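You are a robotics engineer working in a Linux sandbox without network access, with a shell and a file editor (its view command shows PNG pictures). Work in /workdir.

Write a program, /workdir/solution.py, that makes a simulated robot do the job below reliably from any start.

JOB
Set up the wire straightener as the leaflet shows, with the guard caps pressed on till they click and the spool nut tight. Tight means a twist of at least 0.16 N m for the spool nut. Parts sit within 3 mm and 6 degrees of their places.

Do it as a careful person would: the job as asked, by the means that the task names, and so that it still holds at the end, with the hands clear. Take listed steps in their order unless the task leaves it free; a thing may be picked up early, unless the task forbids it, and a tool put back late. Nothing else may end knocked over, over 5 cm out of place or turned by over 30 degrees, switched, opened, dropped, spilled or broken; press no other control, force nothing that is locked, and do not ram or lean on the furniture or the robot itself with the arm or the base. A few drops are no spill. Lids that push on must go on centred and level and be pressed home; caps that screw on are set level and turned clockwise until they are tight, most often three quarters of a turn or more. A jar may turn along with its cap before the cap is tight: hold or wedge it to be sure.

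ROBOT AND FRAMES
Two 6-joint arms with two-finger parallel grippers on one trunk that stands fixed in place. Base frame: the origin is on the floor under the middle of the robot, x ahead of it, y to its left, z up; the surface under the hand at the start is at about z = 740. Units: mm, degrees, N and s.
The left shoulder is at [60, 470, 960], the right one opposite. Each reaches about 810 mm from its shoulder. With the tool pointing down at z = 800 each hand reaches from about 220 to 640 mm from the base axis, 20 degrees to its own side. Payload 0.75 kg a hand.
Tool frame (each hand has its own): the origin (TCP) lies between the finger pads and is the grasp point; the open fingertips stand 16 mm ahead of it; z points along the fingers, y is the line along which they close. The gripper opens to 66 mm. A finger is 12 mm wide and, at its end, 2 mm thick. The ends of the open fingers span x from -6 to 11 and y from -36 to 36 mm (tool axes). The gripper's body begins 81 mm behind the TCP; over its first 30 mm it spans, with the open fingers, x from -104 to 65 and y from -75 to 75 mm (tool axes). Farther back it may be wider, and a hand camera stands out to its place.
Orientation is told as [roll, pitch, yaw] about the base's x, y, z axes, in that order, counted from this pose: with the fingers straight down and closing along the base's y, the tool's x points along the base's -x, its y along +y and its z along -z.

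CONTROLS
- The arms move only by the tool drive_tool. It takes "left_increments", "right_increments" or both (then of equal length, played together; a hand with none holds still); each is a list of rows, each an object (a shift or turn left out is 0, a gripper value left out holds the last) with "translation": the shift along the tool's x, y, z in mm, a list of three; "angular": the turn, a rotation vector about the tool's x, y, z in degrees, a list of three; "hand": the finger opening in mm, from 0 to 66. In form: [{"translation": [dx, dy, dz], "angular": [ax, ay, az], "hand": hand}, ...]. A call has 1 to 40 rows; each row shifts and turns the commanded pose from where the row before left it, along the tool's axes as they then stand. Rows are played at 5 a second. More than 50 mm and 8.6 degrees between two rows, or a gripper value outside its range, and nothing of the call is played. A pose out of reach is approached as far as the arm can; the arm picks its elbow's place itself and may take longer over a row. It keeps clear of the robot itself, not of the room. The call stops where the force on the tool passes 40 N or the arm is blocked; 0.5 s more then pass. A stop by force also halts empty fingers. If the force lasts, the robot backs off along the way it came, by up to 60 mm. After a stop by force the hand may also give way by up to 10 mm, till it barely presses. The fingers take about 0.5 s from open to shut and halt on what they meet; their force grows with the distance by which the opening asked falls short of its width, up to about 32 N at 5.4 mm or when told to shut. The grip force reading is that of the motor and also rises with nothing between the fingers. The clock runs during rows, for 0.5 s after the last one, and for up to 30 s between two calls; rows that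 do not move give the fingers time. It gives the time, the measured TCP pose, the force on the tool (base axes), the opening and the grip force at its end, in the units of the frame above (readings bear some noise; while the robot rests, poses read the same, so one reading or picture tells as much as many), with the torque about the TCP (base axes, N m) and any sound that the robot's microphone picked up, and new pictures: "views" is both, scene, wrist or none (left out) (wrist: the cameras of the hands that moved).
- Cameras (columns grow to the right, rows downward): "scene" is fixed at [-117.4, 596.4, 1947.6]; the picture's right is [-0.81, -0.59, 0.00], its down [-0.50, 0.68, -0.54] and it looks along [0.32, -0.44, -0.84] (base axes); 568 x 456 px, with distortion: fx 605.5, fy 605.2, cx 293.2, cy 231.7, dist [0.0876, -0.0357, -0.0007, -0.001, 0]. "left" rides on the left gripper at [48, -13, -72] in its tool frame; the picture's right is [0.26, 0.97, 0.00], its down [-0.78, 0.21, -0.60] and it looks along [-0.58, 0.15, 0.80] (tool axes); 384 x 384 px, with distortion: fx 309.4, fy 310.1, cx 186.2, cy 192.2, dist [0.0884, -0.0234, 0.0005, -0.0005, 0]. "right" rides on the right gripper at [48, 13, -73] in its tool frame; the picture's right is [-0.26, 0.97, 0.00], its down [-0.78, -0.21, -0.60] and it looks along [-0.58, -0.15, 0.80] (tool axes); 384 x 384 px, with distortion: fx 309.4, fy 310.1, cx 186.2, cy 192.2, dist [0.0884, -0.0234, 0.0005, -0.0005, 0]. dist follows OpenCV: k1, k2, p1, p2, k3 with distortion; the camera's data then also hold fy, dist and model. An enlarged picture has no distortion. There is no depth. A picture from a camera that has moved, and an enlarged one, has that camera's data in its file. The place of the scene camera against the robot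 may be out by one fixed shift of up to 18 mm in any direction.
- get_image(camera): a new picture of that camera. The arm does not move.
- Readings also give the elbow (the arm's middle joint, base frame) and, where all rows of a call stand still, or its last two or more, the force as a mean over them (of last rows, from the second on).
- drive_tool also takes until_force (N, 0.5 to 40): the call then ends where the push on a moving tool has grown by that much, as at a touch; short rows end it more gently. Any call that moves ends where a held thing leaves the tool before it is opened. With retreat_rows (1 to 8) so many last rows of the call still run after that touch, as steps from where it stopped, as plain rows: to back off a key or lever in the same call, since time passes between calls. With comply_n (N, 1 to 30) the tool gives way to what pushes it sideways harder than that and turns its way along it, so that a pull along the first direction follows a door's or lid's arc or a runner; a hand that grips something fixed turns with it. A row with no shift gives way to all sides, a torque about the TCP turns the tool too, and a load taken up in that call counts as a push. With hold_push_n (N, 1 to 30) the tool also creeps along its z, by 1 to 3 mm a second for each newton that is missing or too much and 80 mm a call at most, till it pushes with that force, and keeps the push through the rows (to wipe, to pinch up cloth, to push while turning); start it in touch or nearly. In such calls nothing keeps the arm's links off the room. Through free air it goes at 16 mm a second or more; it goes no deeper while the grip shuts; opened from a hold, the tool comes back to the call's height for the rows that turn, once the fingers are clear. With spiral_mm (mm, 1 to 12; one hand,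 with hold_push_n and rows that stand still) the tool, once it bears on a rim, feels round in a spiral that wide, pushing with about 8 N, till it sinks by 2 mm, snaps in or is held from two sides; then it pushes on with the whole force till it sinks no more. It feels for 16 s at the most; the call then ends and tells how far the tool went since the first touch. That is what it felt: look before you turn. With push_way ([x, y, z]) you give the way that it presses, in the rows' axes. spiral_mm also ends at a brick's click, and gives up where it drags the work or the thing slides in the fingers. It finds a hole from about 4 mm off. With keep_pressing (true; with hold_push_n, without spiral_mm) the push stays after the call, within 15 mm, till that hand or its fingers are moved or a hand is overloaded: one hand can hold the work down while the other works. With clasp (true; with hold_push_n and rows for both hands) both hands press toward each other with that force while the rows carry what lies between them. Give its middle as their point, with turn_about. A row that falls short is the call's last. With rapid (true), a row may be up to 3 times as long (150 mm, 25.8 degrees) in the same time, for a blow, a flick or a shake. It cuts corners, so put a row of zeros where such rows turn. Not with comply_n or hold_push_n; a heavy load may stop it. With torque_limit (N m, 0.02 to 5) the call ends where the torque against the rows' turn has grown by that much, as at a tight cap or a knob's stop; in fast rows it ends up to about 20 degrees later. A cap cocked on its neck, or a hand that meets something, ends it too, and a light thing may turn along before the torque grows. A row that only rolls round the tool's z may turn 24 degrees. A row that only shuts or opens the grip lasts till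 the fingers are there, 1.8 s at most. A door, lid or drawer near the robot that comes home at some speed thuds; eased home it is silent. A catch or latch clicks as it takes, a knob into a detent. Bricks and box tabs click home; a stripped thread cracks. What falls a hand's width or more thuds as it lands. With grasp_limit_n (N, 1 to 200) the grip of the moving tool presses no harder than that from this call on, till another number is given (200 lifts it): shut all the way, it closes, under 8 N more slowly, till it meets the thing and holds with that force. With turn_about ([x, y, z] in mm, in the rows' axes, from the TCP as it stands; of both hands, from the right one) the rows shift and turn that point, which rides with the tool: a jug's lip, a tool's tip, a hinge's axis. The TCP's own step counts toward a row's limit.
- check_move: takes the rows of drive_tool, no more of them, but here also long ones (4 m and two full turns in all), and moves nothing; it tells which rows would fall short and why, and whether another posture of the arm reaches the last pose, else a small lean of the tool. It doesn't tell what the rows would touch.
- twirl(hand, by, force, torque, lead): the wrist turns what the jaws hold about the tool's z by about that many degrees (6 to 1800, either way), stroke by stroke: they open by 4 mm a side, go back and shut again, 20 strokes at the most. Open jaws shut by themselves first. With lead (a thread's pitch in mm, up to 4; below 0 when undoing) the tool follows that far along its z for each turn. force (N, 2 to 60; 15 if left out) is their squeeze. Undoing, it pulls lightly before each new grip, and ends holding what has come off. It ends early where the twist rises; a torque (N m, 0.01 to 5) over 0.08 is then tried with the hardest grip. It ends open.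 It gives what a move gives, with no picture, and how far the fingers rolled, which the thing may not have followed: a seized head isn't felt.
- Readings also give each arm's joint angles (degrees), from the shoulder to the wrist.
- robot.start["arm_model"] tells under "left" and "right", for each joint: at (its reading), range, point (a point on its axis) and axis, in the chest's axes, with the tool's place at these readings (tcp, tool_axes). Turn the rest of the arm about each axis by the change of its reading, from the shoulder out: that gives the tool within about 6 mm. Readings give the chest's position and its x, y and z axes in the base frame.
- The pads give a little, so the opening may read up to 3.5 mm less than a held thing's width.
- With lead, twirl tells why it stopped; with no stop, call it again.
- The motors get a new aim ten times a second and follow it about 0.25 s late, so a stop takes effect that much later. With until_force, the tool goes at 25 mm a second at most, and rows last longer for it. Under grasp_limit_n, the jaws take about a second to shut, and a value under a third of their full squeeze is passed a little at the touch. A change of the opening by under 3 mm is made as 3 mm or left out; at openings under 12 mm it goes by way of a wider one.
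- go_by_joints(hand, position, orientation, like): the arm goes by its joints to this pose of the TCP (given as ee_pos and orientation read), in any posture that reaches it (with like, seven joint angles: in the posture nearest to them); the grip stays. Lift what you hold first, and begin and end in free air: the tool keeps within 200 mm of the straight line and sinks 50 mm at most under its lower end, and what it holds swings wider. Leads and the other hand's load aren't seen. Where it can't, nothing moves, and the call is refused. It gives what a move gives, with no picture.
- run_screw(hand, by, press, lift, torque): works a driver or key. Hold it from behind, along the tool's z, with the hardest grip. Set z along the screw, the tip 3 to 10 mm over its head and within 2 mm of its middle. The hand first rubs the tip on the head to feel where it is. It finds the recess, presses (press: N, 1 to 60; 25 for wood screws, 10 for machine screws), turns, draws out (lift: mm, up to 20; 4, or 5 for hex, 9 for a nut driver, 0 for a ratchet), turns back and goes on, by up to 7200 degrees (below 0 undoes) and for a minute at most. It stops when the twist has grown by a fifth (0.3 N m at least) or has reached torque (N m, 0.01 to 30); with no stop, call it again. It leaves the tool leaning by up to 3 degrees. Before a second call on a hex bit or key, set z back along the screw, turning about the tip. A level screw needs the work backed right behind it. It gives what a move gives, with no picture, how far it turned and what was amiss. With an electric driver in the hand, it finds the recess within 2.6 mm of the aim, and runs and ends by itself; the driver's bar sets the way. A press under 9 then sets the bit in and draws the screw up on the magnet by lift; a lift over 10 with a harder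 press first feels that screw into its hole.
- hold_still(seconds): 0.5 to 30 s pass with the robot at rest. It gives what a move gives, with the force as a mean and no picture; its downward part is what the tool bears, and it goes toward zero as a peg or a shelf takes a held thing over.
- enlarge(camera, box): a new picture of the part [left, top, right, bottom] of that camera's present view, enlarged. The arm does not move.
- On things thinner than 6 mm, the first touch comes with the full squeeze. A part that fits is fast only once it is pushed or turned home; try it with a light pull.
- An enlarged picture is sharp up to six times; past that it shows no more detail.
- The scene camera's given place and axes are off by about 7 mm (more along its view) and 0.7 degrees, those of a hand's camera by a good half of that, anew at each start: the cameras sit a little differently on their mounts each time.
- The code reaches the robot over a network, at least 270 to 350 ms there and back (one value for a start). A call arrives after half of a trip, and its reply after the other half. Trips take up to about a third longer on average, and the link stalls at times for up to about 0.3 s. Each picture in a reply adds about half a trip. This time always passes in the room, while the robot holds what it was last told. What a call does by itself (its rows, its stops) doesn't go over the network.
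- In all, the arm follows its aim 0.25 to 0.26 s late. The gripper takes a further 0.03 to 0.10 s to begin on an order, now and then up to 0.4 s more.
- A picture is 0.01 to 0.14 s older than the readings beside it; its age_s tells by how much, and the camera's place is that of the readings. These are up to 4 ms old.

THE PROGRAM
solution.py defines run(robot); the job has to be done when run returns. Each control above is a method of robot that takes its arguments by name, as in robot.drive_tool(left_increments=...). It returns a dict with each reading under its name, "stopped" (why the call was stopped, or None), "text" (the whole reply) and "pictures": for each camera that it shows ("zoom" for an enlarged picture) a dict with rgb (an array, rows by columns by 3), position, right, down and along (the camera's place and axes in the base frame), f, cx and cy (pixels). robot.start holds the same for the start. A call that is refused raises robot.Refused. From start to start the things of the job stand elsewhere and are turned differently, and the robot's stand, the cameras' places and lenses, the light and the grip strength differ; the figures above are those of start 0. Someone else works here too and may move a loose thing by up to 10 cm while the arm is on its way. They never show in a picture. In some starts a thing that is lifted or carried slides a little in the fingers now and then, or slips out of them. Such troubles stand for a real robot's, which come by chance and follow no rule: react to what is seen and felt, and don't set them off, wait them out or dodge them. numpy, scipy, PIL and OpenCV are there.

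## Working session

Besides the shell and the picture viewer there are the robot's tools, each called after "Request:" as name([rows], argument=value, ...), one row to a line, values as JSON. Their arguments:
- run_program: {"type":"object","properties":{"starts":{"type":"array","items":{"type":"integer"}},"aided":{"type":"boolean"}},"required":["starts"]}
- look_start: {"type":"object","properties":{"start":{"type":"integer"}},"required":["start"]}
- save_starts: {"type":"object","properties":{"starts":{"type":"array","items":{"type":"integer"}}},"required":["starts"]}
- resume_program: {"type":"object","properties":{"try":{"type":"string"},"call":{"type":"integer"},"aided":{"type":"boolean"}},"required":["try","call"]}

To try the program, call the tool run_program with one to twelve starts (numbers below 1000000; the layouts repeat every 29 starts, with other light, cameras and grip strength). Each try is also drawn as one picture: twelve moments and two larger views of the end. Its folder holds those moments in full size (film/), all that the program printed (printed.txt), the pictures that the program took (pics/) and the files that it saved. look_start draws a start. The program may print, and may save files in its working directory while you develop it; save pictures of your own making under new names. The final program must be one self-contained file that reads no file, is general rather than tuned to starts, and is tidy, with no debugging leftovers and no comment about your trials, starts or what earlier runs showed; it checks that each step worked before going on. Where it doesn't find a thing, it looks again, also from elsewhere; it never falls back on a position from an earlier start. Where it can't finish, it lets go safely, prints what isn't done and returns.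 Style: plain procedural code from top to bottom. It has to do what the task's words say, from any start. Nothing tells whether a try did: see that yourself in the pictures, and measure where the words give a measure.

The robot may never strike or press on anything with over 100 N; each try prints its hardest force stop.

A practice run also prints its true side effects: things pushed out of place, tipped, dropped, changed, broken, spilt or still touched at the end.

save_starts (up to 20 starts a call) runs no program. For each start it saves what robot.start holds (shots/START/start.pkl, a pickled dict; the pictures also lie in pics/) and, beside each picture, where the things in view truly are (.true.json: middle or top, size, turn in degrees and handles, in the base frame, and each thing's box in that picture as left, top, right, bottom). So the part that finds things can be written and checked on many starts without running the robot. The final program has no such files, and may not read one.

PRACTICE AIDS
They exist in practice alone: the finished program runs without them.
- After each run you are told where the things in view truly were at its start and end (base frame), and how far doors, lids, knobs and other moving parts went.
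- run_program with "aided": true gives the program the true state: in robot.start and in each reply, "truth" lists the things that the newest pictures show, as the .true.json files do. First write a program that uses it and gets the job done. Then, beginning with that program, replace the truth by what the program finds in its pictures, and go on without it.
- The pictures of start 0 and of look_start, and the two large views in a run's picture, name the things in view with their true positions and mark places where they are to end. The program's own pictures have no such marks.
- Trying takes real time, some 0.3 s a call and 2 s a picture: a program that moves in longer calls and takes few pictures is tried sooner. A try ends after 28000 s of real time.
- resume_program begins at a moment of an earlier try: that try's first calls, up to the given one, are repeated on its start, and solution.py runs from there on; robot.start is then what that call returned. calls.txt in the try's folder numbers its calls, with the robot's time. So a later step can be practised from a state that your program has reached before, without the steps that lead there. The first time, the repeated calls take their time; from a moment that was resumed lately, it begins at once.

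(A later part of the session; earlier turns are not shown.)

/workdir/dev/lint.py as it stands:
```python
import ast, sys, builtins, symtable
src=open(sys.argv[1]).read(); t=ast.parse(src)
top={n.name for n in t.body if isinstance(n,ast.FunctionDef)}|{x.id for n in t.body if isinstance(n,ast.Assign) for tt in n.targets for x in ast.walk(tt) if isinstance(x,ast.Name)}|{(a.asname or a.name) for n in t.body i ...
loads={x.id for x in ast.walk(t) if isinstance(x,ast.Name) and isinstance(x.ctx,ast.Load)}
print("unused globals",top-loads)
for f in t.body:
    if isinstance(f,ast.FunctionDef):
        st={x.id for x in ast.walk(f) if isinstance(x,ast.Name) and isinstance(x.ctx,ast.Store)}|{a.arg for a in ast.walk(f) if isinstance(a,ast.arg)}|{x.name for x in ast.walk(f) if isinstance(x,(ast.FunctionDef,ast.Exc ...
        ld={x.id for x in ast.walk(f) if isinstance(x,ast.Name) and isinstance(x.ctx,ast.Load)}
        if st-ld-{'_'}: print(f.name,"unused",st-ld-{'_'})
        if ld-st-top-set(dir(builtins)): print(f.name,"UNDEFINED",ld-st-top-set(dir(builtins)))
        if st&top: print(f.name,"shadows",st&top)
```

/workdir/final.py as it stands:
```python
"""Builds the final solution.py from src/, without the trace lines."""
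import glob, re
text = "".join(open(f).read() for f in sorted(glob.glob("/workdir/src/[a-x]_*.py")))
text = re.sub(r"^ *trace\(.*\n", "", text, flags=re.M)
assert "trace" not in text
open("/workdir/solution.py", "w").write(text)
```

View /workdir/runs/035_start365/film.png

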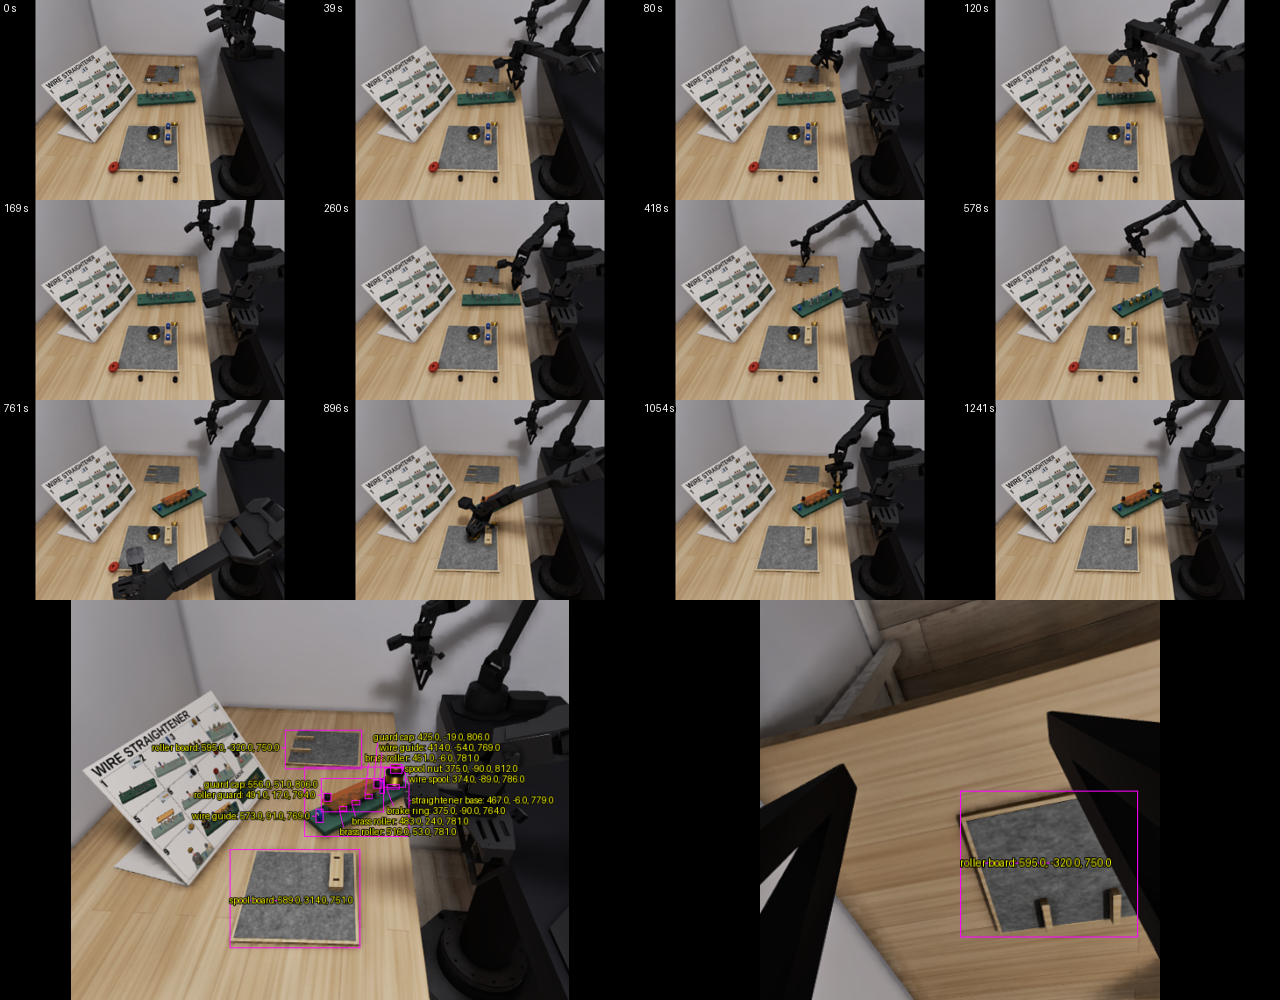

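```bash
cd /workdir && python final.py && python dev/lint.py solution.py; awk 'length>120 {print FILENAME": "FNR": "length}' solution.py; wc solution.py; grep -n -i -E "trace|pickle|open\(|truth|debug|start [0-9]|trial|earlier" solution.py; sed -n '/finding things/q;/^# -.*/,$p' solution.py | sed -n '/def hand_pose/,/moving the arms/p' | tail -n +5
```

```text
unused globals {'run'}
regain_command unused {None}
 1969 13375 95598 solution.py

# ---------------------------------------------------------------- fitting edge models to pictures
# A model is a function of the eye's place in the model's frame. It gives the edges seen from there, a row for each:
# point (3), direction (3), outward direction (3), colour of the inside against the outside (3, zero for any), weight.

ANY = (0, 0, 0)


def edge_rows(pts, along, out, tint, weight=1.0):
    n = len(pts)
    return np.hstack([pts] + [np.broadcast_to(v, (n, 3)) for v in (along, out, tint)] + [np.full((n, 1), weight)])


def line_edge(a, b, out, tint, step, weight=1.0):
    a, b = np.array(a, float), np.array(b, float)
    n = max(2, int(np.linalg.norm(b - a) / step))
    return edge_rows(a + np.outer((np.arange(n) + 0.5) / n, b - a), unit(b - a), out, tint, weight)


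def circle_edge(centre, radius, n, tint, weight=1.0):
    phi = (np.arange(n) + 0.5) * 2 * np.pi / n
    out = np.c_[np.cos(phi), np.sin(phi), np.zeros(n)]
    return edge_rows(centre + radius * out, np.c_[-out[:, 1], out[:, 0], out[:, 2]], out, tint, weight)


def box_edges(x, y, z, hx, hy, tint, step):
    return [line_edge((x + (a - b) * hx, y + (b + a) * hy, z), (x + (a + b) * hx, y + (b - a) * hy, z),
                      (a, b, 0), tint, step)
            for a, b in ((1, 0), (-1, 0), (0, 1), (0, -1))]


def hidden(pts, eye, drums):
    """Which points the upright drums (x, y, radius, foot, top) hide from the eye."""
    out = np.zeros(len(pts), bool)
    ray = eye - pts
    rise = np.where(np.abs(ray[:, 2]) < 1e-6, 1e-6, ray[:, 2])
    level = (ray[:, :2] ** 2).sum(1) + 1e-9
    for x, y, radius, foot, top in drums:
        a, b = (foot - pts[:, 2]) / rise, (top - pts[:, 2]) / rise
        low, high = np.maximum(np.minimum(a, b), 0), np.minimum(np.maximum(a, b), 1)
        rel = pts[:, :2] - (x, y)
        nearest = np.clip(-(rel * ray[:, :2]).sum(1) / level, low, high)
        out |= (high > low) & (((rel + nearest[:, None] * ray[:, :2]) ** 2).sum(1) < radius ** 2)
    return out


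def lathe_edges(profile, creases, eye, n=64):
    """Edges of a turned part. Its profile (radius, height) runs from the lower bore out, up and in."""
    profile = np.array(profile, float)
    sides = np.diff(profile, axis=0)
    face = unit(np.c_[sides[:, 1], -sides[:, 0]])
    walls = [(a, b) for a, b in zip(profile, profile[1:]) if b[1] - a[1] > 2]
    rows = []
    for j, (radius, z) in enumerate(profile):
        bore = j in (0, len(sides))
        ring = circle_edge((0, 0, z), radius, n // 2 if bore else n, (-1, -1, -1) if bore else ANY)
        ray = unit(eye - ring[:, :3])
        ray = np.c_[(ray * ring[:, 6:9]).sum(1), ray[:, 2]]
        before, after = face[max(j - 1, 0)], face[min(j, len(sides) - 1)]
        front = np.c_[ray @ before > 0, ray @ after > 0]
        if bore:
            rows.append(ring[(ray @ before > 0.15) & (radius > 0)])
        elif before[0] * after[1] > before[1] * after[0]:
            out = unit(before + after)
            ring[:, 6:9] = ring[:, 6:9] * out[0] + (0, 0, out[1])
            rows.append(ring[front.sum(1) == 1])
            if j in creases:
                ring[:, 12] = 0.4
                rows.append(ring[front.all(1)])
    far, step = np.hypot(eye[0], eye[1]), 8 * profile[:, 0].max() / n
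    for a, b in walls:
        for sign in (1, -1) if far > a[0] + 1 else ():
            phi = heading(eye) + sign * np.arccos(a[0] / far)
            out = np.array([np.cos(phi), np.sin(phi), 0])
            rows.append(line_edge(out * a[0] + UP * a[1], out * b[0] + UP * b[1], out, ANY, step))
    rows = np.vstack(rows)
    return rows[~hidden(rows[:, :3], eye, [(0, 0, min(a[0], b[0]) - 0.15, a[1] + 0.05, b[1] - 0.05) for a, b in walls])]


def prism_edges(outline, half, eye, step, tint):
    """Edges of a plate with a convex outline (anticlockwise in x, y) between z = -half and half."""
    outline = np.c_[outline, np.zeros(len(outline))]
    ahead = np.roll(outline, -1, 0)
    face = unit(np.cross(ahead - outline, UP))
    front = ((eye - outline) * face).sum(1) > 0
    rows = []
    for k, (a, b, out) in enumerate(zip(outline, ahead, face)):
        for sign in (1, -1):
            shown = eye[2] * sign > half
            if shown or front[k]:
                colour, weight = (ANY, 0.3) if shown and front[k] else (tint, 1)
                rise = sign * half * UP
                rows.append(line_edge(a + rise, b + rise, out + sign * UP, colour, step, weight))
        if front[k] != front[k - 1]:
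            rows.append(line_edge(a - half * UP, a + half * UP, out + face[k - 1], tint, step))
    return rows


def picture(rgb, f, centre, camera):
    """A picture made ready for fitting; "free" marks the pixels that nothing near the camera covers."""
    img = np.float32(rgb)
    soft = cv2.GaussianBlur(img, (0, 0), 1.0)
    return {"rgb": img, "f": f, "c": np.array(centre, float), "camera": camera,
            "free": np.ones(img.shape[:2], np.uint8), "gain": 100 / (cv2.GaussianBlur(img.mean(2), (0, 0), 5) + 12),
            "gx": cv2.Sobel(soft, -1, 1, 0, scale=1 / 8), "gy": cv2.Sobel(soft, -1, 0, 1, scale=1 / 8)}


def pixels(pic, pts):
    """The pixels of points given in the camera's frame."""
    return pts[..., :2] / np.maximum(pts[..., 2:], 1.0) * pic["f"] + pic["c"]


def project(pic, pts):
    return pixels(pic, carry(inv(pic["camera"]), pts))


def ground(pic, uv, height):
    """The points at this height that the pixels show."""
    uv = np.asarray(uv, float)
    ray = np.concatenate([(uv - pic["c"]) / pic["f"], np.ones(uv.shape[:-1] + (1,))], -1) @ pic["camera"][:3, :3].T
    eye = pic["camera"][:3, 3]
    return eye + ray * (height - eye[2]) / np.minimum(ray[..., 2:], -0.02)


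def sample(img, uv):
    places = np.float32(uv).reshape(-1, uv.shape[-2], 2)
    out = cv2.remap(img, places, None, cv2.INTER_LINEAR, borderMode=cv2.BORDER_REPLICATE)
    return out.reshape(uv.shape[:-1] + img.shape[2:])


def in_view(pic, uv):
    keep = (uv > 3).all(-1) & (uv < np.array(pic["free"].shape[::-1]) - 4).all(-1)
    keep[keep] = pic["free"][uv[keep, 1].astype(int), uv[keep, 0].astype(int)] > 0
    return keep


def cover(pic, pts, margin):
    """Marks the pixels within the outline of these points as covered."""
    hull = cv2.convexHull(np.int32(np.clip(project(pic, pts), -9000, 9000)))
    cv2.fillConvexPoly(pic["free"], hull, 0)
    cv2.polylines(pic["free"], [hull], True, 0, 2 * int(margin) + 1)


def view_edges(pic, seen, rows):
    """For a model at the pose "seen" in the camera's frame: which edges are in view, their pixels, their normals."""
    pts = carry(seen, rows[:, :3])
    uv = pixels(pic, pts)
    normal = unit(pixels(pic, pts + 0.1 * rows[:, 3:6] @ seen[:3, :3].T) - uv)[:, ::-1] * (1, -1)
    side = ((pixels(pic, pts + 0.1 * rows[:, 6:9] @ seen[:3, :3].T) - uv) * normal).sum(1)
    return (pts[:, 2] > 20) & in_view(pic, uv), uv, normal * np.where(side < 0, -1, 1)[:, None]


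def edge_strength(pic, uv, normal, tint):
    """The contrast across each edge, at pixels uv (edges by places by 2)."""
    step = -(sample(pic["gx"], uv) * normal[:, None, :1] + sample(pic["gy"], uv) * normal[:, None, 1:])
    signed = np.maximum((step * unit(tint)[:, None]).sum(2), 0)
    return np.where(np.abs(tint).sum(1)[:, None] > 0, signed, np.linalg.norm(step, axis=2))


def soft_slope(pic, way, blur):
    """A picture's slope along "gx" or "gy", evened out for brightness and blurred."""
    return cv2.GaussianBlur(pic[way] * (pic["gain"] * pic["free"])[..., None], (0, 0), blur)


def match(pic, model, pose, reach):
    """For each edge in view: the offset to the picture's edge, its weight, the trust in it, its slope with the pose."""
    seen = inv(pic["camera"]) @ pose
    rows = model(inv(seen)[:3, 3])
    keep, uv, normal = view_edges(pic, seen, rows)
    if not keep.any():
        return np.zeros((0, 9))
    rows, uv, normal = rows[keep], uv[keep], normal[keep]
    steps = np.arange(-np.ceil(2 * reach + 1), np.ceil(2 * reach + 1) + 0.1, 0.5)
    probes = uv[:, None] + steps[:, None] * normal[:, None]
    power = edge_strength(pic, probes, normal, rows[:, 9:12]) * sample(pic["gain"], uv[:, None])
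    mid = power[:, 1:-1]
    peaks = (mid >= power[:, :-2]) & (mid > power[:, 2:])
    worth = peaks * mid / (mid + 8) * np.exp(-0.5 * (steps[1:-1] / (1.3 * reach)) ** 2)
    i, k = np.arange(len(rows)), worth.argmax(1) + 1
    wide = cv2.blur(np.float32(power), (3, 1))
    a, b, c = wide[i, k - 1], wide[i, k], wide[i, k + 1]
    offset = steps[k] + 0.5 * np.clip(0.5 * (a - c) / np.minimum(a - 2 * b + c, -1e-6), -1, 1)
    trust = (worth.max(1) > 0) * power[i, k] ** 2 / (power[i, k] ** 2 + 6)
    pts = carry(seen, rows[:, :3])
    slope = np.c_[normal, -(normal * pts[:, :2]).sum(1) / pts[:, 2]] * pic["f"] / pts[:, 2:] @ seen[:3, :3]
    return np.c_[offset, rows[:, 12], trust, slope, np.cross(rows[:, :3], slope)]


def fit(views, pose, spread, reach, prior=None):
    """Fits one pose to (picture, model) pairs. Spread tells how far it may stray from the prior, along its own axes."""
    prior = pose if prior is None else prior
    stiff = np.diag(1 / np.asarray(spread, float) ** 2)
    for radius in [r for r in (16, 11, 8, 5.5, 4, 2.8, 2) if r < reach] + [1.5, 1.5]:
        found = np.vstack([match(pic, model, pose, radius) for pic, model in views])
        if len(found) < 12:
            return {"pose": prior, "score": 0.0, "count": 0, "info": np.zeros((6, 6))}
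        offset, weight, trust, slope = found[:, 0], found[:, 1], found[:, 2], found[:, 3:]
        step = np.zeros(6)
        for width in (1.0, 0.7, 0.5, 0.45):
            miss = (offset - slope @ step) / (width * radius)
            pull = slope.T * trust * weight / (1 + miss ** 2) ** 2 / (0.5 * radius) ** 2
            step = np.linalg.solve(pull @ slope + stiff, pull @ offset + stiff @ gap(pose, prior))
        pose = nudge(pose, step)
    good = trust * np.exp(-0.5 * ((offset - slope @ step) / 1.2) ** 2)
    return {"pose": pose, "score": good @ weight / weight.sum(), "count": good.sum(), "info": pull @ slope}


def seek(pic, model, pose, reach, twists=(0,), scales=(1,)):
    """Slides, twists and scales a model over the picture to where its edges fit best."""
    seen = inv(pic["camera"]) @ pose
    rows = model(inv(seen)[:3, 3])
    keep = view_edges(pic, seen, rows)[0]
    if keep.sum() < 12:
        return pose
    rows = rows[keep][::max(1, keep.sum() // 120)]
    pitch = max(1.5, reach / 14)
    blur = {k: soft_slope(pic, k, pitch * 0.7) * pitch for k in ("gx", "gy")}
    line = np.arange(-np.ceil(reach / pitch), np.ceil(reach / pitch) + 1) * pitch
    shifts = np.stack(np.meshgrid(line, line), -1).reshape(-1, 2)
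    mid = carry(seen, rows[:, :3].mean(0))
    best, most = seen, -1
    for twist in twists:
        for scale in scales:
            rot = turn(unit(mid) * twist * DEG)
            moved = frame(rot, mid / scale - rot @ mid) @ seen
            _, uv, normal = view_edges(pic, moved, rows)
            power = edge_strength(blur, uv[:, None] + shifts, normal, rows[:, 9:12])
            total = rows[:, 12] @ (power / (power + 8)) * (1 - 0.1 * (shifts ** 2).sum(1) / reach ** 2)
            if total.max() > most:
                ray = unit(np.r_[pixels(pic, mid) + shifts[total.argmax()] - pic["c"], pic["f"]])
                best, most = frame(turn(np.cross(unit(mid), ray))) @ moved, total.max()
    return pic["camera"] @ best


# ---------------------------------------------------------------- the parts, the base and the hand
# Turned parts have their origin in the middle and z along the bore. A guide has it at its shoulder, x across its faces.
# The base has its origin in the middle of the plate's top, x away from the spindle and y away from the label.

# the profile of each turned part, and which of its corners show as creases
ROLLER = ([(4.2, -9), (10.6, -9), (11, -8.6), (11, -1.16), (10, 0), (11, 1.16), (11, 8.6), (10.6, 9), (4.2, 9)],
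          (1, 3, 5, 7))
LATHES = {
    "brass roller": ROLLER,
    "nylon roller": ROLLER,
    "cap": ([(4, -8), (9, -8), (9, 5.6), (8.3, 7.3), (7, 8), (0, 8)], (1, 4)),
    "ring": ([(5.55, -5), (20, -5), (20, 5), (5.55, 5)], (1, 2)),
    "spool": ([(5.65, -17), (26.64, -17), (27, -16.64), (27, -14.25), (25.2, -14.25), (25.2, 14.25), (27, 14.25),
               (27, 16.64), (26.64, 17), (5.65, 17)], (1, 8)),
    "nut": ([(4.3, -8), (8.5, -8), (8.5, -2.25), (14.2, -2.25), (14.2, 8), (4.3, 8)], (1, 3, 4)),
}
GUIDE_OUTLINE = [(9 * np.cos(a), 24 + 9 * np.sin(a)) for a in np.arange(0, 181, 15) * DEG] + [(-9, 0), (9, 0)]
SLOTS = [(-72, 0), (142.8, 0)]
BACK_PINS = [(-12, 10.5), (32, 10.5), (76, 10.5)]
FRONT_PINS = [(10, -10.5), (54, -10.5)]
POSTS = [(-40, 18), (104, -18)]
SPINDLE = (-125, 0)
# radius round the z axis, lowest and highest z, width in the grip, height of the grip
SIZES = {
    "brass roller": (11, -9, 9, 22, 0),
    "nylon roller": (11, -9, 9, 22, 0),
    "cap": (9, -8, 8, 18, 2),
    "ring": (20, -5, 5, 40, 0),
    "spool": (27, -17, 17, 54, 4),
    "nut": (14.2, -8, 8, 28.4, 3),
    "guide": (9, -11, 33, 18, 18),
    "guard": (88, -3, 3, 56, 0),
}
EITHER_WAY_UP = ("brass roller", "nylon roller", "ring", "spool")
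# x, y, radius of the shoulder, its height, radius of the tip, its height
PEGS = ([(*p, 7, 12.8, 2.9, 30.7) for p in BACK_PINS + FRONT_PINS] + [(*p, 7, 32.2, 2.4, 48.2) for p in POSTS]
        + [(*SPINDLE, 0, 0, 2.85, 59)])
# where the fingers end along the tool's z, and the middle of their pads along its x
TIP, PAD = 16.3, 2.75


def guide_edges(eye):
    order = [1, 2, 0]
    eye = eye[order]
    rows = prism_edges(GUIDE_OUTLINE, 4, eye, 1.3, (-0.6, -0.5, 1))
    if abs(unit(eye)[2]) > 0.3:
        rows.append(circle_edge((0, 22, 4 * np.sign(eye[2])), 4.5, 24, (1, 0, 0)))
    rows = np.vstack(rows)
    rows[:, :9] = rows[:, :9].reshape(-1, 3, 3)[:, :, np.argsort(order)].reshape(-1, 9)
    return rows


def guard_edges(eye):
    rows = prism_edges([(84, 28), (-84, 28), (-84, -28), (84, -28)], 3, eye, 2.5, (1, -0.6, -0.4))
    return np.vstack(rows + [circle_edge((72 * sign, -18 * sign, 3), 4.15, 24, ANY, 0.3) for sign in (1, -1)])


def part_model(kind):
    if kind in LATHES:
        return lambda eye: lathe_edges(*LATHES[kind], eye)
    return guide_edges if kind == "guide" else guard_edges


def part_points(kind):
    """Points on the outside of a part that span it."""
    if kind in LATHES:
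        return np.vstack([circle_edge((0, 0, z), r, 16, ANY)[:, :3] for r, z in LATHES[kind][0][1:-1]])
    if kind == "guard":
        return np.array([(x, y, z) for x in np.linspace(-84, 84, 9) for y in (-28, 28) for z in (-3, 3)])
    tang = [(x, y, -11) for x in (-2.5, 2.5) for y in (-6, 6)]
    return np.array([(x, y, z) for x in (-4, 4) for y, z in GUIDE_OUTLINE] + tang)


def base_edges(eye):
    """The edges of the base that the parts on it leave in view, and those of the guard once it is on."""
    steel = (1, 0.3, 0.5)
    rows = box_edges(0, 0, 0, 160, 45, (-1, 0.3, 0), 3)
    for side in rows:
        if (eye - side[0, :3]) @ side[0, 6:9] > 0:
            side[:, 9:] = (0, 1, 1, 0.3)
    rows += box_edges(10, -36, 0, 50.2, 5.65, steel, 3)
    for x, y in SLOTS:
        rows += box_edges(x, y, 0, 2.75, 6.3, (0, -1, -1), 1.8)
    seated = [(part["kind"], inv(SCENE["base"]) @ part["pose"]) for part in SCENE["parts"] if part["seat"] is not None]
    drums = [(*pose[:2, 3], SIZES[kind][0] + 2, pose[2, 3] + SIZES[kind][1] - 2, pose[2, 3] + SIZES[kind][2] + 2)
             for kind, pose in seated if kind != "guard"]
    for x, y, wide, shoulder, narrow, tip in PEGS:
        rows.append(circle_edge((x, y, tip), narrow, 12, steel))
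        drums.append((x, y, narrow + 2, shoulder, tip - 0.5))
        if wide:
            rows.append(circle_edge((x, y, shoulder), wide, 24, steel))
            drums.append((x, y, wide + 0.6, 0, shoulder - 0.5))
    rows = np.vstack(rows)
    for pose in [pose for kind, pose in seated if kind == "guard"]:
        ray = eye - rows[:, :3]
        through = carry(inv(pose), rows[:, :3] + ray * (pose[2, 3] - rows[:, 2:3]) / ray[:, 2:])
        guard, rot = guard_edges(carry(inv(pose), eye))[:-48], pose[:3, :3]
        guard[:, :9] = np.hstack([carry(pose, guard[:, :3]), guard[:, 3:6] @ rot.T, guard[:, 6:9] @ rot.T])
        rows = np.vstack([rows[(rows[:, 2] > 32) | (np.abs(through[:, :2]) > (91, 35)).any(1)], guard])
    return rows[~hidden(rows[:, :3], eye, drums)]


def finger_corners(opening, side, back):
    """The corners of one finger in the tool's frame, from its tip to z = back."""
    tip = np.array([(-2.2, 0, TIP), (7.7, 0, TIP), (7.7, 1.7, TIP), (-2.2, 1.7, TIP)])
    root = np.array([(-16.5, 3.9, -24), (15.6, 3.9, -24), (15.6, 19.7, -24), (-16.5, 11, -24)])
    return (np.vstack([tip, tip + (root - tip) * (TIP - back) / 40.3]) + (0, opening / 2, 0)) * (1, side, 1)


def finger_model(opening):
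    def edges(eye):
        rows = []
        for side in (1, -1):
            pts = finger_corners(opening, side, -24)
            hull = ConvexHull((pts - eye)[:, :2] / (pts - eye)[:, 2:]).vertices
            for a, b in zip(hull, np.roll(hull, 1)):
                if min(a, b) < 4:
                    out = unit((pts[a] + pts[b]) / 2 - 0.7 * pts[:4].mean(0) - 0.3 * pts[4:].mean(0))
                    rows.append(line_edge(pts[a], pts[b], out, (-1, -1, -1), 1.4))
        return np.vstack(rows)
    return edges


def hand_points(opening):
    """Points on the fingers, the camera, the gripper's body and the wrist, in the tool's frame."""
    pts = []
    for side in (1, -1):
        for back in (TIP, 11, 5, -3, -12, -24, -40, -60):
            corners = finger_corners(opening, side, back)[4:]
            pts += [corners, (corners[2:3] + corners[3:]) / 2]
    for xs, half, z in (((30, 66), 32, -64), ((-25, 25), 75, -81), ((-104, -65), 45, -97),
                        ((-135, -45, 60), 50, -150), ((-55, 55), 55, -210)):
        pts.append([(x, y, z) for x in xs for y in np.linspace(-half, half, 5)])
    return np.vstack(pts)


# ---------------------------------------------------------------- moving the arms
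```

```bash
cd /workdir && cp solution.py tmp/final_c.py && md5sum solution.py
```

```text
1a432431d10ee6103cb968bbde065149  solution.py
```

Request:
run_program(starts=[1000,1001,1002,1003,1004,1005,1006,1007,1008,1009,1010,1011])

```text
start 1000: the program ran to its end; ended at 941 s after 495 calls; force stops 0; side effects: none; picture: runs/036_start1000/film.png
truly, at the start (base frame, mm): straightener base middle [422.0, -7.0, 779.0], turned -109.0 degrees; brake ring middle [464.0, 203.0, 754.0], turned 6.0 degrees; wire spool middle [594.0, 373.0, 766.0], turned -18.0 degrees; brass roller middle [454.0, -208.0, 758.0], turned -15.0 degrees; nylon roller middle [451.0, -406.0, 758.0], turned -16.0 degrees; brass roller middle [494.0, -301.0, 758.0], turned 73.0 degrees; nylon roller middle [400.0, -455.0, 749.0], turned -17.0 degrees; brass roller middle [400.0, -219.0, 758.0], turned 91.0 degrees; roller guard middle [575.0, -320.0, 764.0], turned -90.0 degrees; wire guide middle [420.0, 290.0, 773.0], turned -90.0 degrees; wire guide middle [420.0, 225.0, 773.0], turned -90.0 degrees; spool nut middle [468.0, 443.0, 748.0], turned 113.0 degrees; guard cap middle [500.0, 258.0, 757.0], turned 171.0 degrees; guard cap middle [495.0, 355.0, 757.0], turned -109.0 degrees; roller board middle [495.0, -320.0, 750.0], turned -90.0 degrees; spool board middle [495.0, 310.0, 751.0], turned -90.0 degrees
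truly, at the end (base frame, mm): straightener base middle [421.0, -7.0, 779.0], turned -109.0 degrees; brake ring middle [461.0, 112.0, 764.0], turned -57.0 degrees; wire spool middle [461.0, 112.0, 786.0], turned -91.0 degrees; roller guard middle [411.0, -36.0, 794.0], turned -109.0 degrees; wire guide middle [376.0, -142.0, 769.0], turned -109.0 degrees; wire guide middle [445.0, 61.0, 769.0], turned -109.0 degrees; spool nut middle [461.0, 112.0, 812.0], turned -27.0 degrees; guard cap middle [371.0, -99.0, 806.0], turned 135.0 degrees; guard cap middle [451.0, 25.0, 806.0], turned -148.0 degrees; spool board middle [494.0, 310.0, 751.0], turned -90.0 degrees; roller board middle [495.0, -320.0, 750.0], turned -90.0 degrees
The wire straightener is set up.

start 1001: the program ran to its end; ended at 940 s after 507 calls; force stops 0; side effects: none; picture: runs/036_start1001/film.png
truly, at the start (base frame, mm): straightener base middle [404.0, -53.0, 779.0], turned -99.0 degrees; brake ring middle [491.0, 384.0, 754.0], turned -109.0 degrees; wire spool middle [438.0, 243.0, 766.0], turned 6.0 degrees; brass roller middle [422.0, -272.0, 758.0], turned 14.0 degrees; nylon roller middle [349.0, -383.0, 758.0], turned -147.0 degrees; brass roller middle [454.0, -328.0, 758.0], turned 128.0 degrees; nylon roller middle [302.0, -257.0, 750.0], turned 92.0 degrees; brass roller middle [370.0, -298.0, 758.0], turned -26.0 degrees; roller guard middle [527.0, -372.0, 764.0], turned -90.0 degrees; wire guide middle [375.0, 240.0, 773.0], turned -78.0 degrees; wire guide middle [388.0, 177.0, 773.0], turned -78.0 degrees; spool nut middle [543.0, 179.0, 757.0], turned 155.0 degrees; guard cap middle [367.0, 141.0, 757.0], turned 15.0 degrees; guard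 cap middle [549.0, 278.0, 757.0], turned -3.0 degrees; roller board middle [447.0, -372.0, 750.0], turned -90.0 degrees; spool board middle [445.0, 275.0, 751.0], turned -78.0 degrees
truly, at the end (base frame, mm): straightener base middle [403.0, -53.0, 779.0], turned -99.0 degrees; brake ring middle [423.0, 71.0, 764.0], turned -163.0 degrees; wire spool middle [423.0, 71.0, 786.0], turned -58.0 degrees; roller guard middle [398.0, -84.0, 794.0], turned -99.0 degrees; wire guide middle [415.0, 19.0, 769.0], turned -99.0 degrees; wire guide middle [382.0, -194.0, 769.0], turned -99.0 degrees; spool nut middle [423.0, 71.0, 812.0], turned 132.0 degrees; guard cap middle [370.0, -152.0, 806.0], turned 47.0 degrees; guard cap middle [427.0, -16.0, 806.0], turned -30.0 degrees; roller board middle [447.0, -372.0, 750.0], turned -90.0 degrees; spool board middle [444.0, 276.0, 751.0], turned -79.0 degrees
The wire straightener is set up.

start 1002: the program ran to its end; ended at 1088 s after 558 calls; force stops 0; side effects: none; picture: runs/036_start1002/film.png
truly, at the start (base frame, mm): straightener base middle [466.0, -47.0, 779.0], turned -83.0 degrees; brake ring middle [372.0, 377.0, 752.0], turned 17.0 degrees; wire spool middle [547.0, 375.0, 766.0], turned 74.0 degrees; brass roller middle [500.0, -360.0, 758.0], turned 84.0 degrees; nylon roller middle [472.0, -502.0, 753.0], turned -146.0 degrees; brass roller middle [442.0, -374.0, 758.0], turned 123.0 degrees; nylon roller middle [362.0, -344.0, 749.0], turned -115.0 degrees; brass roller middle [444.0, -435.0, 758.0], turned -90.0 degrees; roller guard middle [575.0, -370.0, 764.0], turned -90.0 degrees; wire guide middle [430.0, 253.0, 773.0], turned -87.0 degrees; wire guide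 middle [433.0, 189.0, 773.0], turned -87.0 degrees; spool nut middle [402.0, 301.0, 757.0], turned 157.0 degrees; guard cap middle [370.0, 128.0, 748.0], turned 2.0 degrees; guard cap middle [532.0, 163.0, 757.0], turned -133.0 degrees; spool board middle [504.0, 277.0, 751.0], turned -87.0 degrees; roller board middle [495.0, -370.0, 750.0], turned -90.0 degrees
truly, at the end (base frame, mm): straightener base middle [466.0, -47.0, 779.0], turned -83.0 degrees; brake ring middle [449.0, 77.0, 764.0], turned 75.0 degrees; wire spool middle [449.0, 77.0, 786.0], turned 97.0 degrees; roller guard middle [470.0, -78.0, 794.0], turned -83.0 degrees; wire guide middle [484.0, -189.0, 769.0], turned -83.0 degrees; wire guide middle [456.0, 25.0, 769.0], turned -83.0 degrees; spool nut middle [449.0, 77.0, 812.0], turned 148.0 degrees; guard cap middle [478.0, -5.0, 806.0], turned -7.0 degrees; guard cap middle [461.0, -152.0, 806.0], turned -176.0 degrees; roller board middle [495.0, -370.0, 750.0], turned -90.0 degrees; spool board middle [503.0, 277.0, 751.0], turned -87.0 degrees
The wire straightener is set up.

start 1003: the program ran to its end; ended at 1295 s after 604 calls; force stops 0; side effects: none; picture: runs/036_start1003/film.png
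truly, at the start (base frame, mm): straightener base middle [550.0, -26.0, 779.0], turned 11.0 degrees; brake ring middle [709.0, 429.0, 752.0], turned 123.0 degrees; wire spool middle [580.0, 259.0, 766.0], turned 20.0 degrees; brass roller middle [534.0, -213.0, 758.0], turned -59.0 degrees; nylon roller middle [674.0, -201.0, 758.0], turned -3.0 degrees; brass roller middle [597.0, -176.0, 750.0], turned 9.0 degrees; roller guard middle [675.0, -320.0, 764.0], turned -90.0 degrees; wire guide middle [515.0, 289.0, 773.0], turned -87.0 degrees; wire guide middle [519.0, 225.0, 773.0], turned -87.0 degrees; spool nut middle [492.0, 178.0, 751.0], turned 168.0 degrees; guard cap middle [477.0, 459.0, 748.0], turned -153.0 degrees; guard cap middle [601.0, 464.0, 748.0], turned 15.0 degrees; spool board middle [589.0, 313.0, 751.0], turned -87.0 degrees
truly, at the end (base frame, mm): straightener base middle [474.0, -30.0, 779.0], turned 53.0 degrees; brake ring middle [400.0, -131.0, 764.0], turned 82.0 degrees; wire spool middle [400.0, -131.0, 786.0], turned -35.0 degrees; roller guard middle [493.0, -4.0, 794.0], turned -127.0 degrees; wire guide middle [431.0, -88.0, 769.0], turned -126.0 degrees; wire guide middle [560.0, 84.0, 769.0], turned -126.0 degrees; spool nut middle [400.0, -131.0, 812.0], turned -177.0 degrees; guard cap middle [436.0, -52.0, 806.0], turned -30.0 degrees; guard cap middle [551.0, 42.0, 806.0], turned -127.0 degrees; spool board middle [587.0, 315.0, 751.0], turned -87.0 degrees; roller board middle [595.0, -320.0, 750.0], turned -90.0 degrees
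The wire straightener is set up.

start 1004: the program ran to its end; ended at 1109 s after 588 calls; force stops 0; side effects: none; picture: runs/036_start1004/film.png
truly, at the start (base frame, mm): straightener base middle [411.0, -105.0, 779.0], turned -150.0 degrees; brake ring middle [434.0, 353.0, 754.0], turned -78.0 degrees; wire spool middle [518.0, 328.0, 766.0], turned -115.0 degrees; brass roller middle [420.0, -309.0, 758.0], turned -12.0 degrees; nylon roller middle [409.0, -408.0, 758.0], turned -35.0 degrees; brass roller middle [448.0, -355.0, 758.0], turned 163.0 degrees; nylon roller middle [460.0, -447.0, 758.0], turned -156.0 degrees; brass roller middle [366.0, -381.0, 758.0], turned -170.0 degrees; roller guard middle [527.0, -373.0, 764.0], turned -90.0 degrees; wire guide middle [377.0, 265.0, 773.0], turned -105.0 degrees; wire guide middle [360.0, 203.0, 773.0], turned -105.0 degrees; spool nut middle [480.0, 123.0, 751.0], turned 150.0 degrees; guard cap middle [324.0, 229.0, 757.0], turned 138.0 degrees; guard cap middle [410.0, 229.0, 757.0], turned -99.0 degrees; roller board middle [447.0, -373.0, 750.0], turned -90.0 degrees; spool board middle [455.0, 265.0, 751.0], turned -105.0 degrees
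truly, at the end (base frame, mm): straightener base middle [412.0, -105.0, 779.0], turned -150.0 degrees; brake ring middle [519.0, -42.0, 764.0], turned -23.0 degrees; wire spool middle [520.0, -42.0, 786.0], turned -35.0 degrees; nylon roller middle [398.0, -101.0, 781.0], turned -127.0 degrees; roller guard middle [384.0, -120.0, 794.0], turned -150.0 degrees; wire guide middle [473.0, -69.0, 769.0], turned 30.0 degrees; wire guide middle [288.0, -177.0, 769.0], turned 30.0 degrees; spool nut middle [520.0, -42.0, 812.0], turned -153.0 degrees; guard cap middle [455.0, -100.0, 806.0], turned 49.0 degrees; guard cap middle [313.0, -142.0, 806.0], turned 38.0 degrees; roller board middle [447.0, -373.0, 750.0], turned -90.0 degrees; spool board middle [456.0, 265.0, 751.0], turned -105.0 degrees
The wire straightener is set up.

start 1005: the program ran to its end; ended at 1057 s after 531 calls; force stops 0; side effects: none; picture: runs/036_start1005/film.png
truly, at the start (base frame, mm): straightener base middle [463.0, -83.0, 779.0], turned -13.0 degrees; brake ring middle [543.0, 174.0, 754.0], turned -89.0 degrees; wire spool middle [561.0, 384.0, 766.0], turned 101.0 degrees; brass roller middle [427.0, -275.0, 758.0], turned 24.0 degrees; nylon roller middle [352.0, -413.0, 750.0], turned 84.0 degrees; brass roller middle [504.0, -381.0, 758.0], turned -69.0 degrees; nylon roller middle [454.0, -457.0, 758.0], turned 138.0 degrees; brass roller middle [394.0, -363.0, 758.0], turned 172.0 degrees; roller guard middle [575.0, -370.0, 764.0], turned -90.0 degrees; wire guide middle [390.0, 257.0, 773.0], turned -90.0 degrees; wire guide middle [390.0, 192.0, 773.0], turned -90.0 degrees; spool nut middle [582.0, 257.0, 757.0], turned 147.0 degrees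; guard cap middle [492.0, 395.0, 757.0], turned -47.0 degrees; guard cap middle [363.0, 286.0, 757.0], turned -22.0 degrees; roller board middle [495.0, -370.0, 750.0], turned -90.0 degrees; spool board middle [465.0, 277.0, 751.0], turned -90.0 degrees
truly, at the end (base frame, mm): straightener base middle [462.0, -84.0, 779.0], turned -13.0 degrees; brake ring middle [340.0, -55.0, 764.0], turned -151.0 degrees; wire spool middle [341.0, -56.0, 786.0], turned 51.0 degrees; roller guard middle [494.0, -91.0, 794.0], turned 167.0 degrees; wire guide middle [602.0, -115.0, 769.0], turned 167.0 degrees; wire guide middle [392.0, -68.0, 769.0], turned 167.0 degrees; spool nut middle [340.0, -55.0, 812.0], turned 95.0 degrees; guard cap middle [427.0, -57.0, 806.0], turned -84.0 degrees; guard cap middle [560.0, -124.0, 806.0], turned -69.0 degrees; spool board middle [463.0, 278.0, 751.0], turned -91.0 degrees; roller board middle [495.0, -370.0, 750.0], turned -90.0 degrees
The wire straightener is set up.

start 1006: the program ran to its end; ended at 1059 s after 553 calls; force stops 2, the hardest at 59 N; side effects: none; picture: runs/036_start1006/film.png
truly, at the start (base frame, mm): straightener base middle [486.0, -12.0, 779.0], turned -78.0 degrees; brake ring middle [489.0, 431.0, 754.0], turned 138.0 degrees; wire spool middle [367.0, 420.0, 763.0], turned 46.0 degrees; brass roller middle [427.0, -225.0, 758.0], turned -77.0 degrees; nylon roller middle [399.0, -452.0, 749.0], turned 92.0 degrees; brass roller middle [493.0, -208.0, 758.0], turned 3.0 degrees; nylon roller middle [364.0, -297.0, 753.0], turned 21.0 degrees; brass roller middle [379.0, -212.0, 758.0], turned -118.0 degrees; roller guard middle [575.0, -320.0, 764.0], turned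 -90.0 degrees; wire guide middle [417.0, 294.0, 773.0], turned -94.0 degrees; wire guide middle [412.0, 229.0, 773.0], turned -94.0 degrees; spool nut middle [513.0, 270.0, 757.0], turned 72.0 degrees; guard cap middle [597.0, 386.0, 757.0], turned -123.0 degrees; guard cap middle [542.0, 439.0, 749.0], turned 11.0 degrees; roller board middle [495.0, -320.0, 750.0], turned -90.0 degrees; spool board middle [493.0, 309.0, 751.0], turned -94.0 degrees
truly, at the end (base frame, mm): straightener base middle [485.0, -12.0, 779.0], turned -77.0 degrees; wire spool middle [458.0, 110.0, 786.0], turned 94.0 degrees; roller guard middle [492.0, -44.0, 794.0], turned 103.0 degrees; wire guide middle [516.0, -151.0, 769.0], turned -77.0 degrees; wire guide middle [469.0, 58.0, 769.0], turned -77.0 degrees; spool nut middle [457.0, 110.0, 812.0], turned 67.0 degrees; guard cap middle [493.0, 31.0, 806.0], turned -155.0 degrees; guard cap middle [490.0, -117.0, 806.0], turned -45.0 degrees; roller board middle [495.0, -320.0, 750.0], turned -90.0 degrees; spool board middle [493.0, 309.0, 751.0], turned -95.0 degrees
The wire straightener is set up.

start 1007: the program ran to its end; ended at 1271 s after 670 calls; force stops 0; side effects: none; picture: runs/036_start1007/film.png
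truly, at the start (base frame, mm): straightener base middle [364.0, -1.0, 779.0], turned -85.0 degrees; brake ring middle [378.0, 229.0, 754.0], turned -116.0 degrees; wire spool middle [490.0, 362.0, 766.0], turned 21.0 degrees; brass roller middle [368.0, -243.0, 758.0], turned -180.0 degrees; nylon roller middle [309.0, -225.0, 758.0], turned 65.0 degrees; brass roller middle [370.0, -323.0, 758.0], turned -97.0 degrees; nylon roller middle [411.0, -296.0, 758.0], turned -10.0 degrees; brass roller middle [284.0, -412.0, 758.0], turned -43.0 degrees; roller guard middle [469.0, -335.0, 764.0], turned -97.0 degrees; wire guide middle [320.0, 290.0, 773.0], turned -90.0 degrees; wire guide middle [320.0, 225.0, 773.0], turned -90.0 degrees; spool nut middle [293.0, 446.0, 748.0], turned -11.0 degrees; guard cap middle [510.0, 199.0, 757.0], turned 44.0 degrees; guard cap middle [526.0, 244.0, 748.0], turned -28.0 degrees; spool board middle [395.0, 310.0, 751.0], turned -90.0 degrees; straightener leaflet middle [678.0, -13.0, 873.0], turned -97.0 degrees
truly, at the end (base frame, mm): straightener base middle [364.0, 0.0, 779.0], turned -85.0 degrees; brake ring middle [353.0, 124.0, 764.0], turned -129.0 degrees; wire spool middle [353.0, 124.0, 786.0], turned -40.0 degrees; nylon roller middle [358.0, -55.0, 781.0], turned 124.0 degrees; nylon roller middle [354.0, -11.0, 781.0], turned 73.0 degrees; roller guard middle [367.0, -32.0, 794.0], turned -85.0 degrees; wire guide middle [375.0, -143.0, 769.0], turned 95.0 degrees; wire guide middle [357.0, 71.0, 769.0], turned -85.0 degrees; spool nut middle [353.0, 124.0, 812.0], turned 16.0 degrees; guard cap middle [355.0, -106.0, 806.0], turned 9.0 degrees; guard cap middle [378.0, 41.0, 806.0], turned 103.0 degrees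; roller board middle [389.0, -326.0, 750.0], turned -97.0 degrees; spool board middle [394.0, 311.0, 751.0], turned -90.0 degrees
The wire straightener is set up.

start 1008: the program ran to its end; ended at 1055 s after 505 calls; force stops 0; side effects: none; picture: runs/036_start1008/film.png
truly, at the start (base frame, mm): straightener base middle [365.0, 1.0, 779.0], turned -82.0 degrees; brake ring middle [366.0, 405.0, 754.0], turned 40.0 degrees; wire spool middle [457.0, 429.0, 766.0], turned 32.0 degrees; brass roller middle [397.0, -273.0, 758.0], turned 2.0 degrees; nylon roller middle [306.0, -323.0, 758.0], turned 170.0 degrees; brass roller middle [400.0, -346.0, 758.0], turned 77.0 degrees; nylon roller middle [314.0, -431.0, 758.0], turned 86.0 degrees; brass roller middle [280.0, -389.0, 758.0], turned 99.0 degrees; roller guard middle [475.0, -320.0, 764.0], turned -90.0 degrees; wire guide middle [323.0, 285.0, 773.0], turned -84.0 degrees; wire guide middle [330.0, 221.0, 773.0], turned -84.0 degrees; spool nut middle [293.0, 339.0, 757.0], turned -118.0 degrees; guard cap middle [303.0, 454.0, 748.0], turned -16.0 degrees; guard cap middle [290.0, 384.0, 757.0], turned -87.0 degrees; spool board middle [395.0, 313.0, 751.0], turned -84.0 degrees; roller board middle [395.0, -320.0, 750.0], turned -90.0 degrees
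truly, at the end (base frame, mm): straightener base middle [364.0, 1.0, 779.0], turned -82.0 degrees; brake ring middle [345.0, 125.0, 764.0], turned -6.0 degrees; wire spool middle [346.0, 125.0, 786.0], turned -13.0 degrees; roller guard middle [369.0, -30.0, 794.0], turned -82.0 degrees; wire guide middle [384.0, -140.0, 769.0], turned 98.0 degrees; wire guide middle [353.0, 73.0, 769.0], turned -82.0 degrees; spool nut middle [346.0, 125.0, 812.0], turned -159.0 degrees; guard cap middle [361.0, -104.0, 806.0], turned 161.0 degrees; guard cap middle [376.0, 43.0, 806.0], turned -123.0 degrees; spool board middle [394.0, 314.0, 751.0], turned -84.0 degrees; roller board middle [395.0, -320.0, 750.0], turned -90.0 degrees
The wire straightener is set up.

start 1009: the program ran to its end; ended at 1189 s after 583 calls; force stops 0; side effects: none; picture: runs/036_start1009/film.png
truly, at the start (base frame, mm): straightener base middle [492.0, -56.0, 779.0], turned -42.0 degrees; brake ring middle [506.0, 290.0, 754.0], turned 174.0 degrees; wire spool middle [616.0, 242.0, 763.0], turned 104.0 degrees; brass roller middle [432.0, -237.0, 749.0], turned 10.0 degrees; nylon roller middle [361.0, -369.0, 749.0], turned -63.0 degrees; brass roller middle [482.0, -300.0, 758.0], turned 67.0 degrees; nylon roller middle [523.0, -229.0, 750.0], turned -180.0 degrees; brass roller middle [482.0, -510.0, 750.0], turned -180.0 degrees; roller guard middle [575.0, -370.0, 764.0], turned -90.0 degrees; wire guide middle [404.0, 246.0, 773.0], turned -98.0 degrees; wire guide middle [395.0, 182.0, 773.0], turned -98.0 degrees; spool nut middle [377.0, 399.0, 751.0], turned 76.0 degrees; guard cap middle [501.0, 134.0, 757.0], turned 108.0 degrees; guard cap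 middle [445.0, 257.0, 757.0], turned 108.0 degrees; spool board middle [481.0, 256.0, 751.0], turned -98.0 degrees; roller board middle [495.0, -370.0, 750.0], turned -90.0 degrees
truly, at the end (base frame, mm): straightener base middle [490.0, -54.0, 779.0], turned -41.0 degrees; brake ring middle [396.0, 28.0, 764.0], turned 144.0 degrees; wire spool middle [397.0, 28.0, 786.0], turned 72.0 degrees; brass roller middle [554.0, -97.0, 781.0], turned 130.0 degrees; brass roller middle [521.0, -68.0, 781.0], turned 85.0 degrees; roller guard middle [514.0, -76.0, 794.0], turned 139.0 degrees; wire guide middle [597.0, -149.0, 769.0], turned -41.0 degrees; wire guide middle [437.0, -7.0, 769.0], turned -41.0 degrees; spool nut middle [397.0, 28.0, 812.0], turned 126.0 degrees; guard cap middle [472.0, -14.0, 806.0], turned 93.0 degrees; guard cap middle [556.0, -137.0, 806.0], turned 43.0 degrees; roller board middle [495.0, -370.0, 750.0], turned -90.0 degrees; spool board middle [480.0, 256.0, 751.0], turned -98.0 degrees
The wire straightener is set up.

start 1010: the program ran to its end; ended at 1055 s after 526 calls; force stops 0; side effects: none; picture: runs/036_start1010/film.png
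truly, at the start (base frame, mm): straightener base middle [388.0, 11.0, 779.0], turned -73.0 degrees; brake ring middle [517.0, 256.0, 754.0], turned 83.0 degrees; wire spool middle [444.0, 439.0, 766.0], turned 98.0 degrees; brass roller middle [336.0, -286.0, 758.0], turned 8.0 degrees; nylon roller middle [373.0, -454.0, 758.0], turned -168.0 degrees; brass roller middle [382.0, -182.0, 749.0], turned -116.0 degrees; nylon roller middle [328.0, -190.0, 750.0], turned -23.0 degrees; brass roller middle [521.0, -236.0, 750.0], turned -17.0 degrees; roller guard middle [460.0, -364.0, 764.0], turned -103.0 degrees; wire guide middle [327.0, 299.0, 773.0], turned -87.0 degrees; wire guide middle [330.0, 234.0, 773.0], turned -87.0 degrees; guard cap middle [450.0, 313.0, 757.0], turned 69.0 degrees; guard cap middle [406.0, 315.0, 757.0], turned 152.0 degrees; roller board middle [381.0, -346.0, 750.0], turned -103.0 degrees; spool board middle [401.0, 323.0, 751.0], turned -87.0 degrees; straightener leaflet middle [719.0, 24.0, 873.0], turned -75.0 degrees
truly, at the end (base frame, mm): straightener base middle [387.0, 11.0, 779.0], turned -72.0 degrees; brake ring middle [349.0, 130.0, 764.0], turned -73.0 degrees; wire spool middle [348.0, 131.0, 786.0], turned 33.0 degrees; roller guard middle [396.0, -18.0, 794.0], turned -72.0 degrees; wire guide middle [430.0, -125.0, 769.0], turned -72.0 degrees; wire guide middle [365.0, 80.0, 769.0], turned -71.0 degrees; spool nut middle [349.0, 131.0, 812.0], turned 133.0 degrees; guard cap middle [392.0, 55.0, 806.0], turned 43.0 degrees; guard cap middle [401.0, -93.0, 806.0], turned -126.0 degrees; roller board middle [381.0, -346.0, 750.0], turned -103.0 degrees; spool board middle [400.0, 323.0, 751.0], turned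 -87.0 degrees
The wire straightener is set up.

start 1011: the program ran to its end; ended at 1158 s after 579 calls; force stops 0; side effects: none; picture: runs/036_start1011/film.png
truly, at the start (base frame, mm): straightener base middle [477.0, 35.0, 779.0], turned -169.0 degrees; brake ring middle [444.0, 442.0, 751.0], turned 91.0 degrees; wire spool middle [599.0, 365.0, 766.0], turned 150.0 degrees; brass roller middle [459.0, -292.0, 758.0], turned -19.0 degrees; nylon roller middle [485.0, -394.0, 758.0], turned 84.0 degrees; brass roller middle [468.0, -191.0, 749.0], turned 59.0 degrees; nylon roller middle [349.0, -352.0, 750.0], turned 82.0 degrees; brass roller middle [570.0, -220.0, 758.0], turned -176.0 degrees; roller guard middle [568.0, -331.0, 764.0], turned -89.0 degrees; wire guide middle [420.0, 290.0, 773.0], turned -90.0 degrees; wire guide middle [420.0, 225.0, 773.0], turned -90.0 degrees; spool nut middle [493.0, 294.0, 757.0], turned 30.0 degrees; guard cap middle [403.0, 181.0, 749.0], turned 2.0 degrees; guard cap middle [580.0, 177.0, 748.0], turned -44.0 degrees; spool board middle [495.0, 310.0, 751.0], turned -90.0 degrees; roller board middle [488.0, -332.0, 750.0], turned -89.0 degrees
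truly, at the end (base frame, mm): straightener base middle [463.0, 64.0, 779.0], turned -156.0 degrees; brake ring middle [577.0, 114.0, 764.0], turned -36.0 degrees; wire spool middle [578.0, 114.0, 786.0], turned 141.0 degrees; brass roller middle [438.0, 41.0, 781.0], turned 51.0 degrees; nylon roller middle [449.0, 69.0, 781.0], turned -74.0 degrees; brass roller middle [398.0, 23.0, 781.0], turned 47.0 degrees; nylon roller middle [409.0, 51.0, 781.0], turned 95.0 degrees; brass roller middle [478.0, 59.0, 781.0], turned -54.0 degrees; roller guard middle [433.0, 51.0, 794.0], turned 24.0 degrees; wire guide middle [528.0, 93.0, 769.0], turned -156.0 degrees; wire guide middle [332.0, 6.0, 769.0], turned -155.0 degrees; spool nut middle [577.0, 114.0, 812.0], turned 19.0 degrees; guard cap middle [360.0, 38.0, 806.0], turned -30.0 degrees; guard cap middle [506.0, 63.0, 806.0], turned -11.0 degrees; roller board middle [488.0, -332.0, 750.0], turned -89.0 degrees; spool board middle [495.0, 310.0, 751.0], turned -90.0 degrees
The wire straightener is set up.
```

```bash
cd /workdir; ls runs/036_start1006 runs/036_start1006/film | head -40; grep -v -E "s (drive_tool|enlarge)$" runs/036_start1006/calls.txt | head -20; ls runs/036_start1006/pics | wc -l
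```

```text
runs/036_start1006:
calls.txt
film
film.png
pics
printed.txt
solution.py

runs/036_start1006/film:
00_0s.png
01_46s.png
02_86s.png
03_129s.png
04_187s.png
05_267s.png
06_334s.png
07_458s.png
08_642s.png
09_799s.png
10_945s.png
11_1059s.png
1 0.9 s go_by_joints
2 2.0 s go_by_joints
130 227.1 s go_by_joints
420 719.0 s go_by_joints
502 923.8 s go_by_joints
535 1027.8 s go_by_joints
547 1050.5 s go_by_joints
276
```

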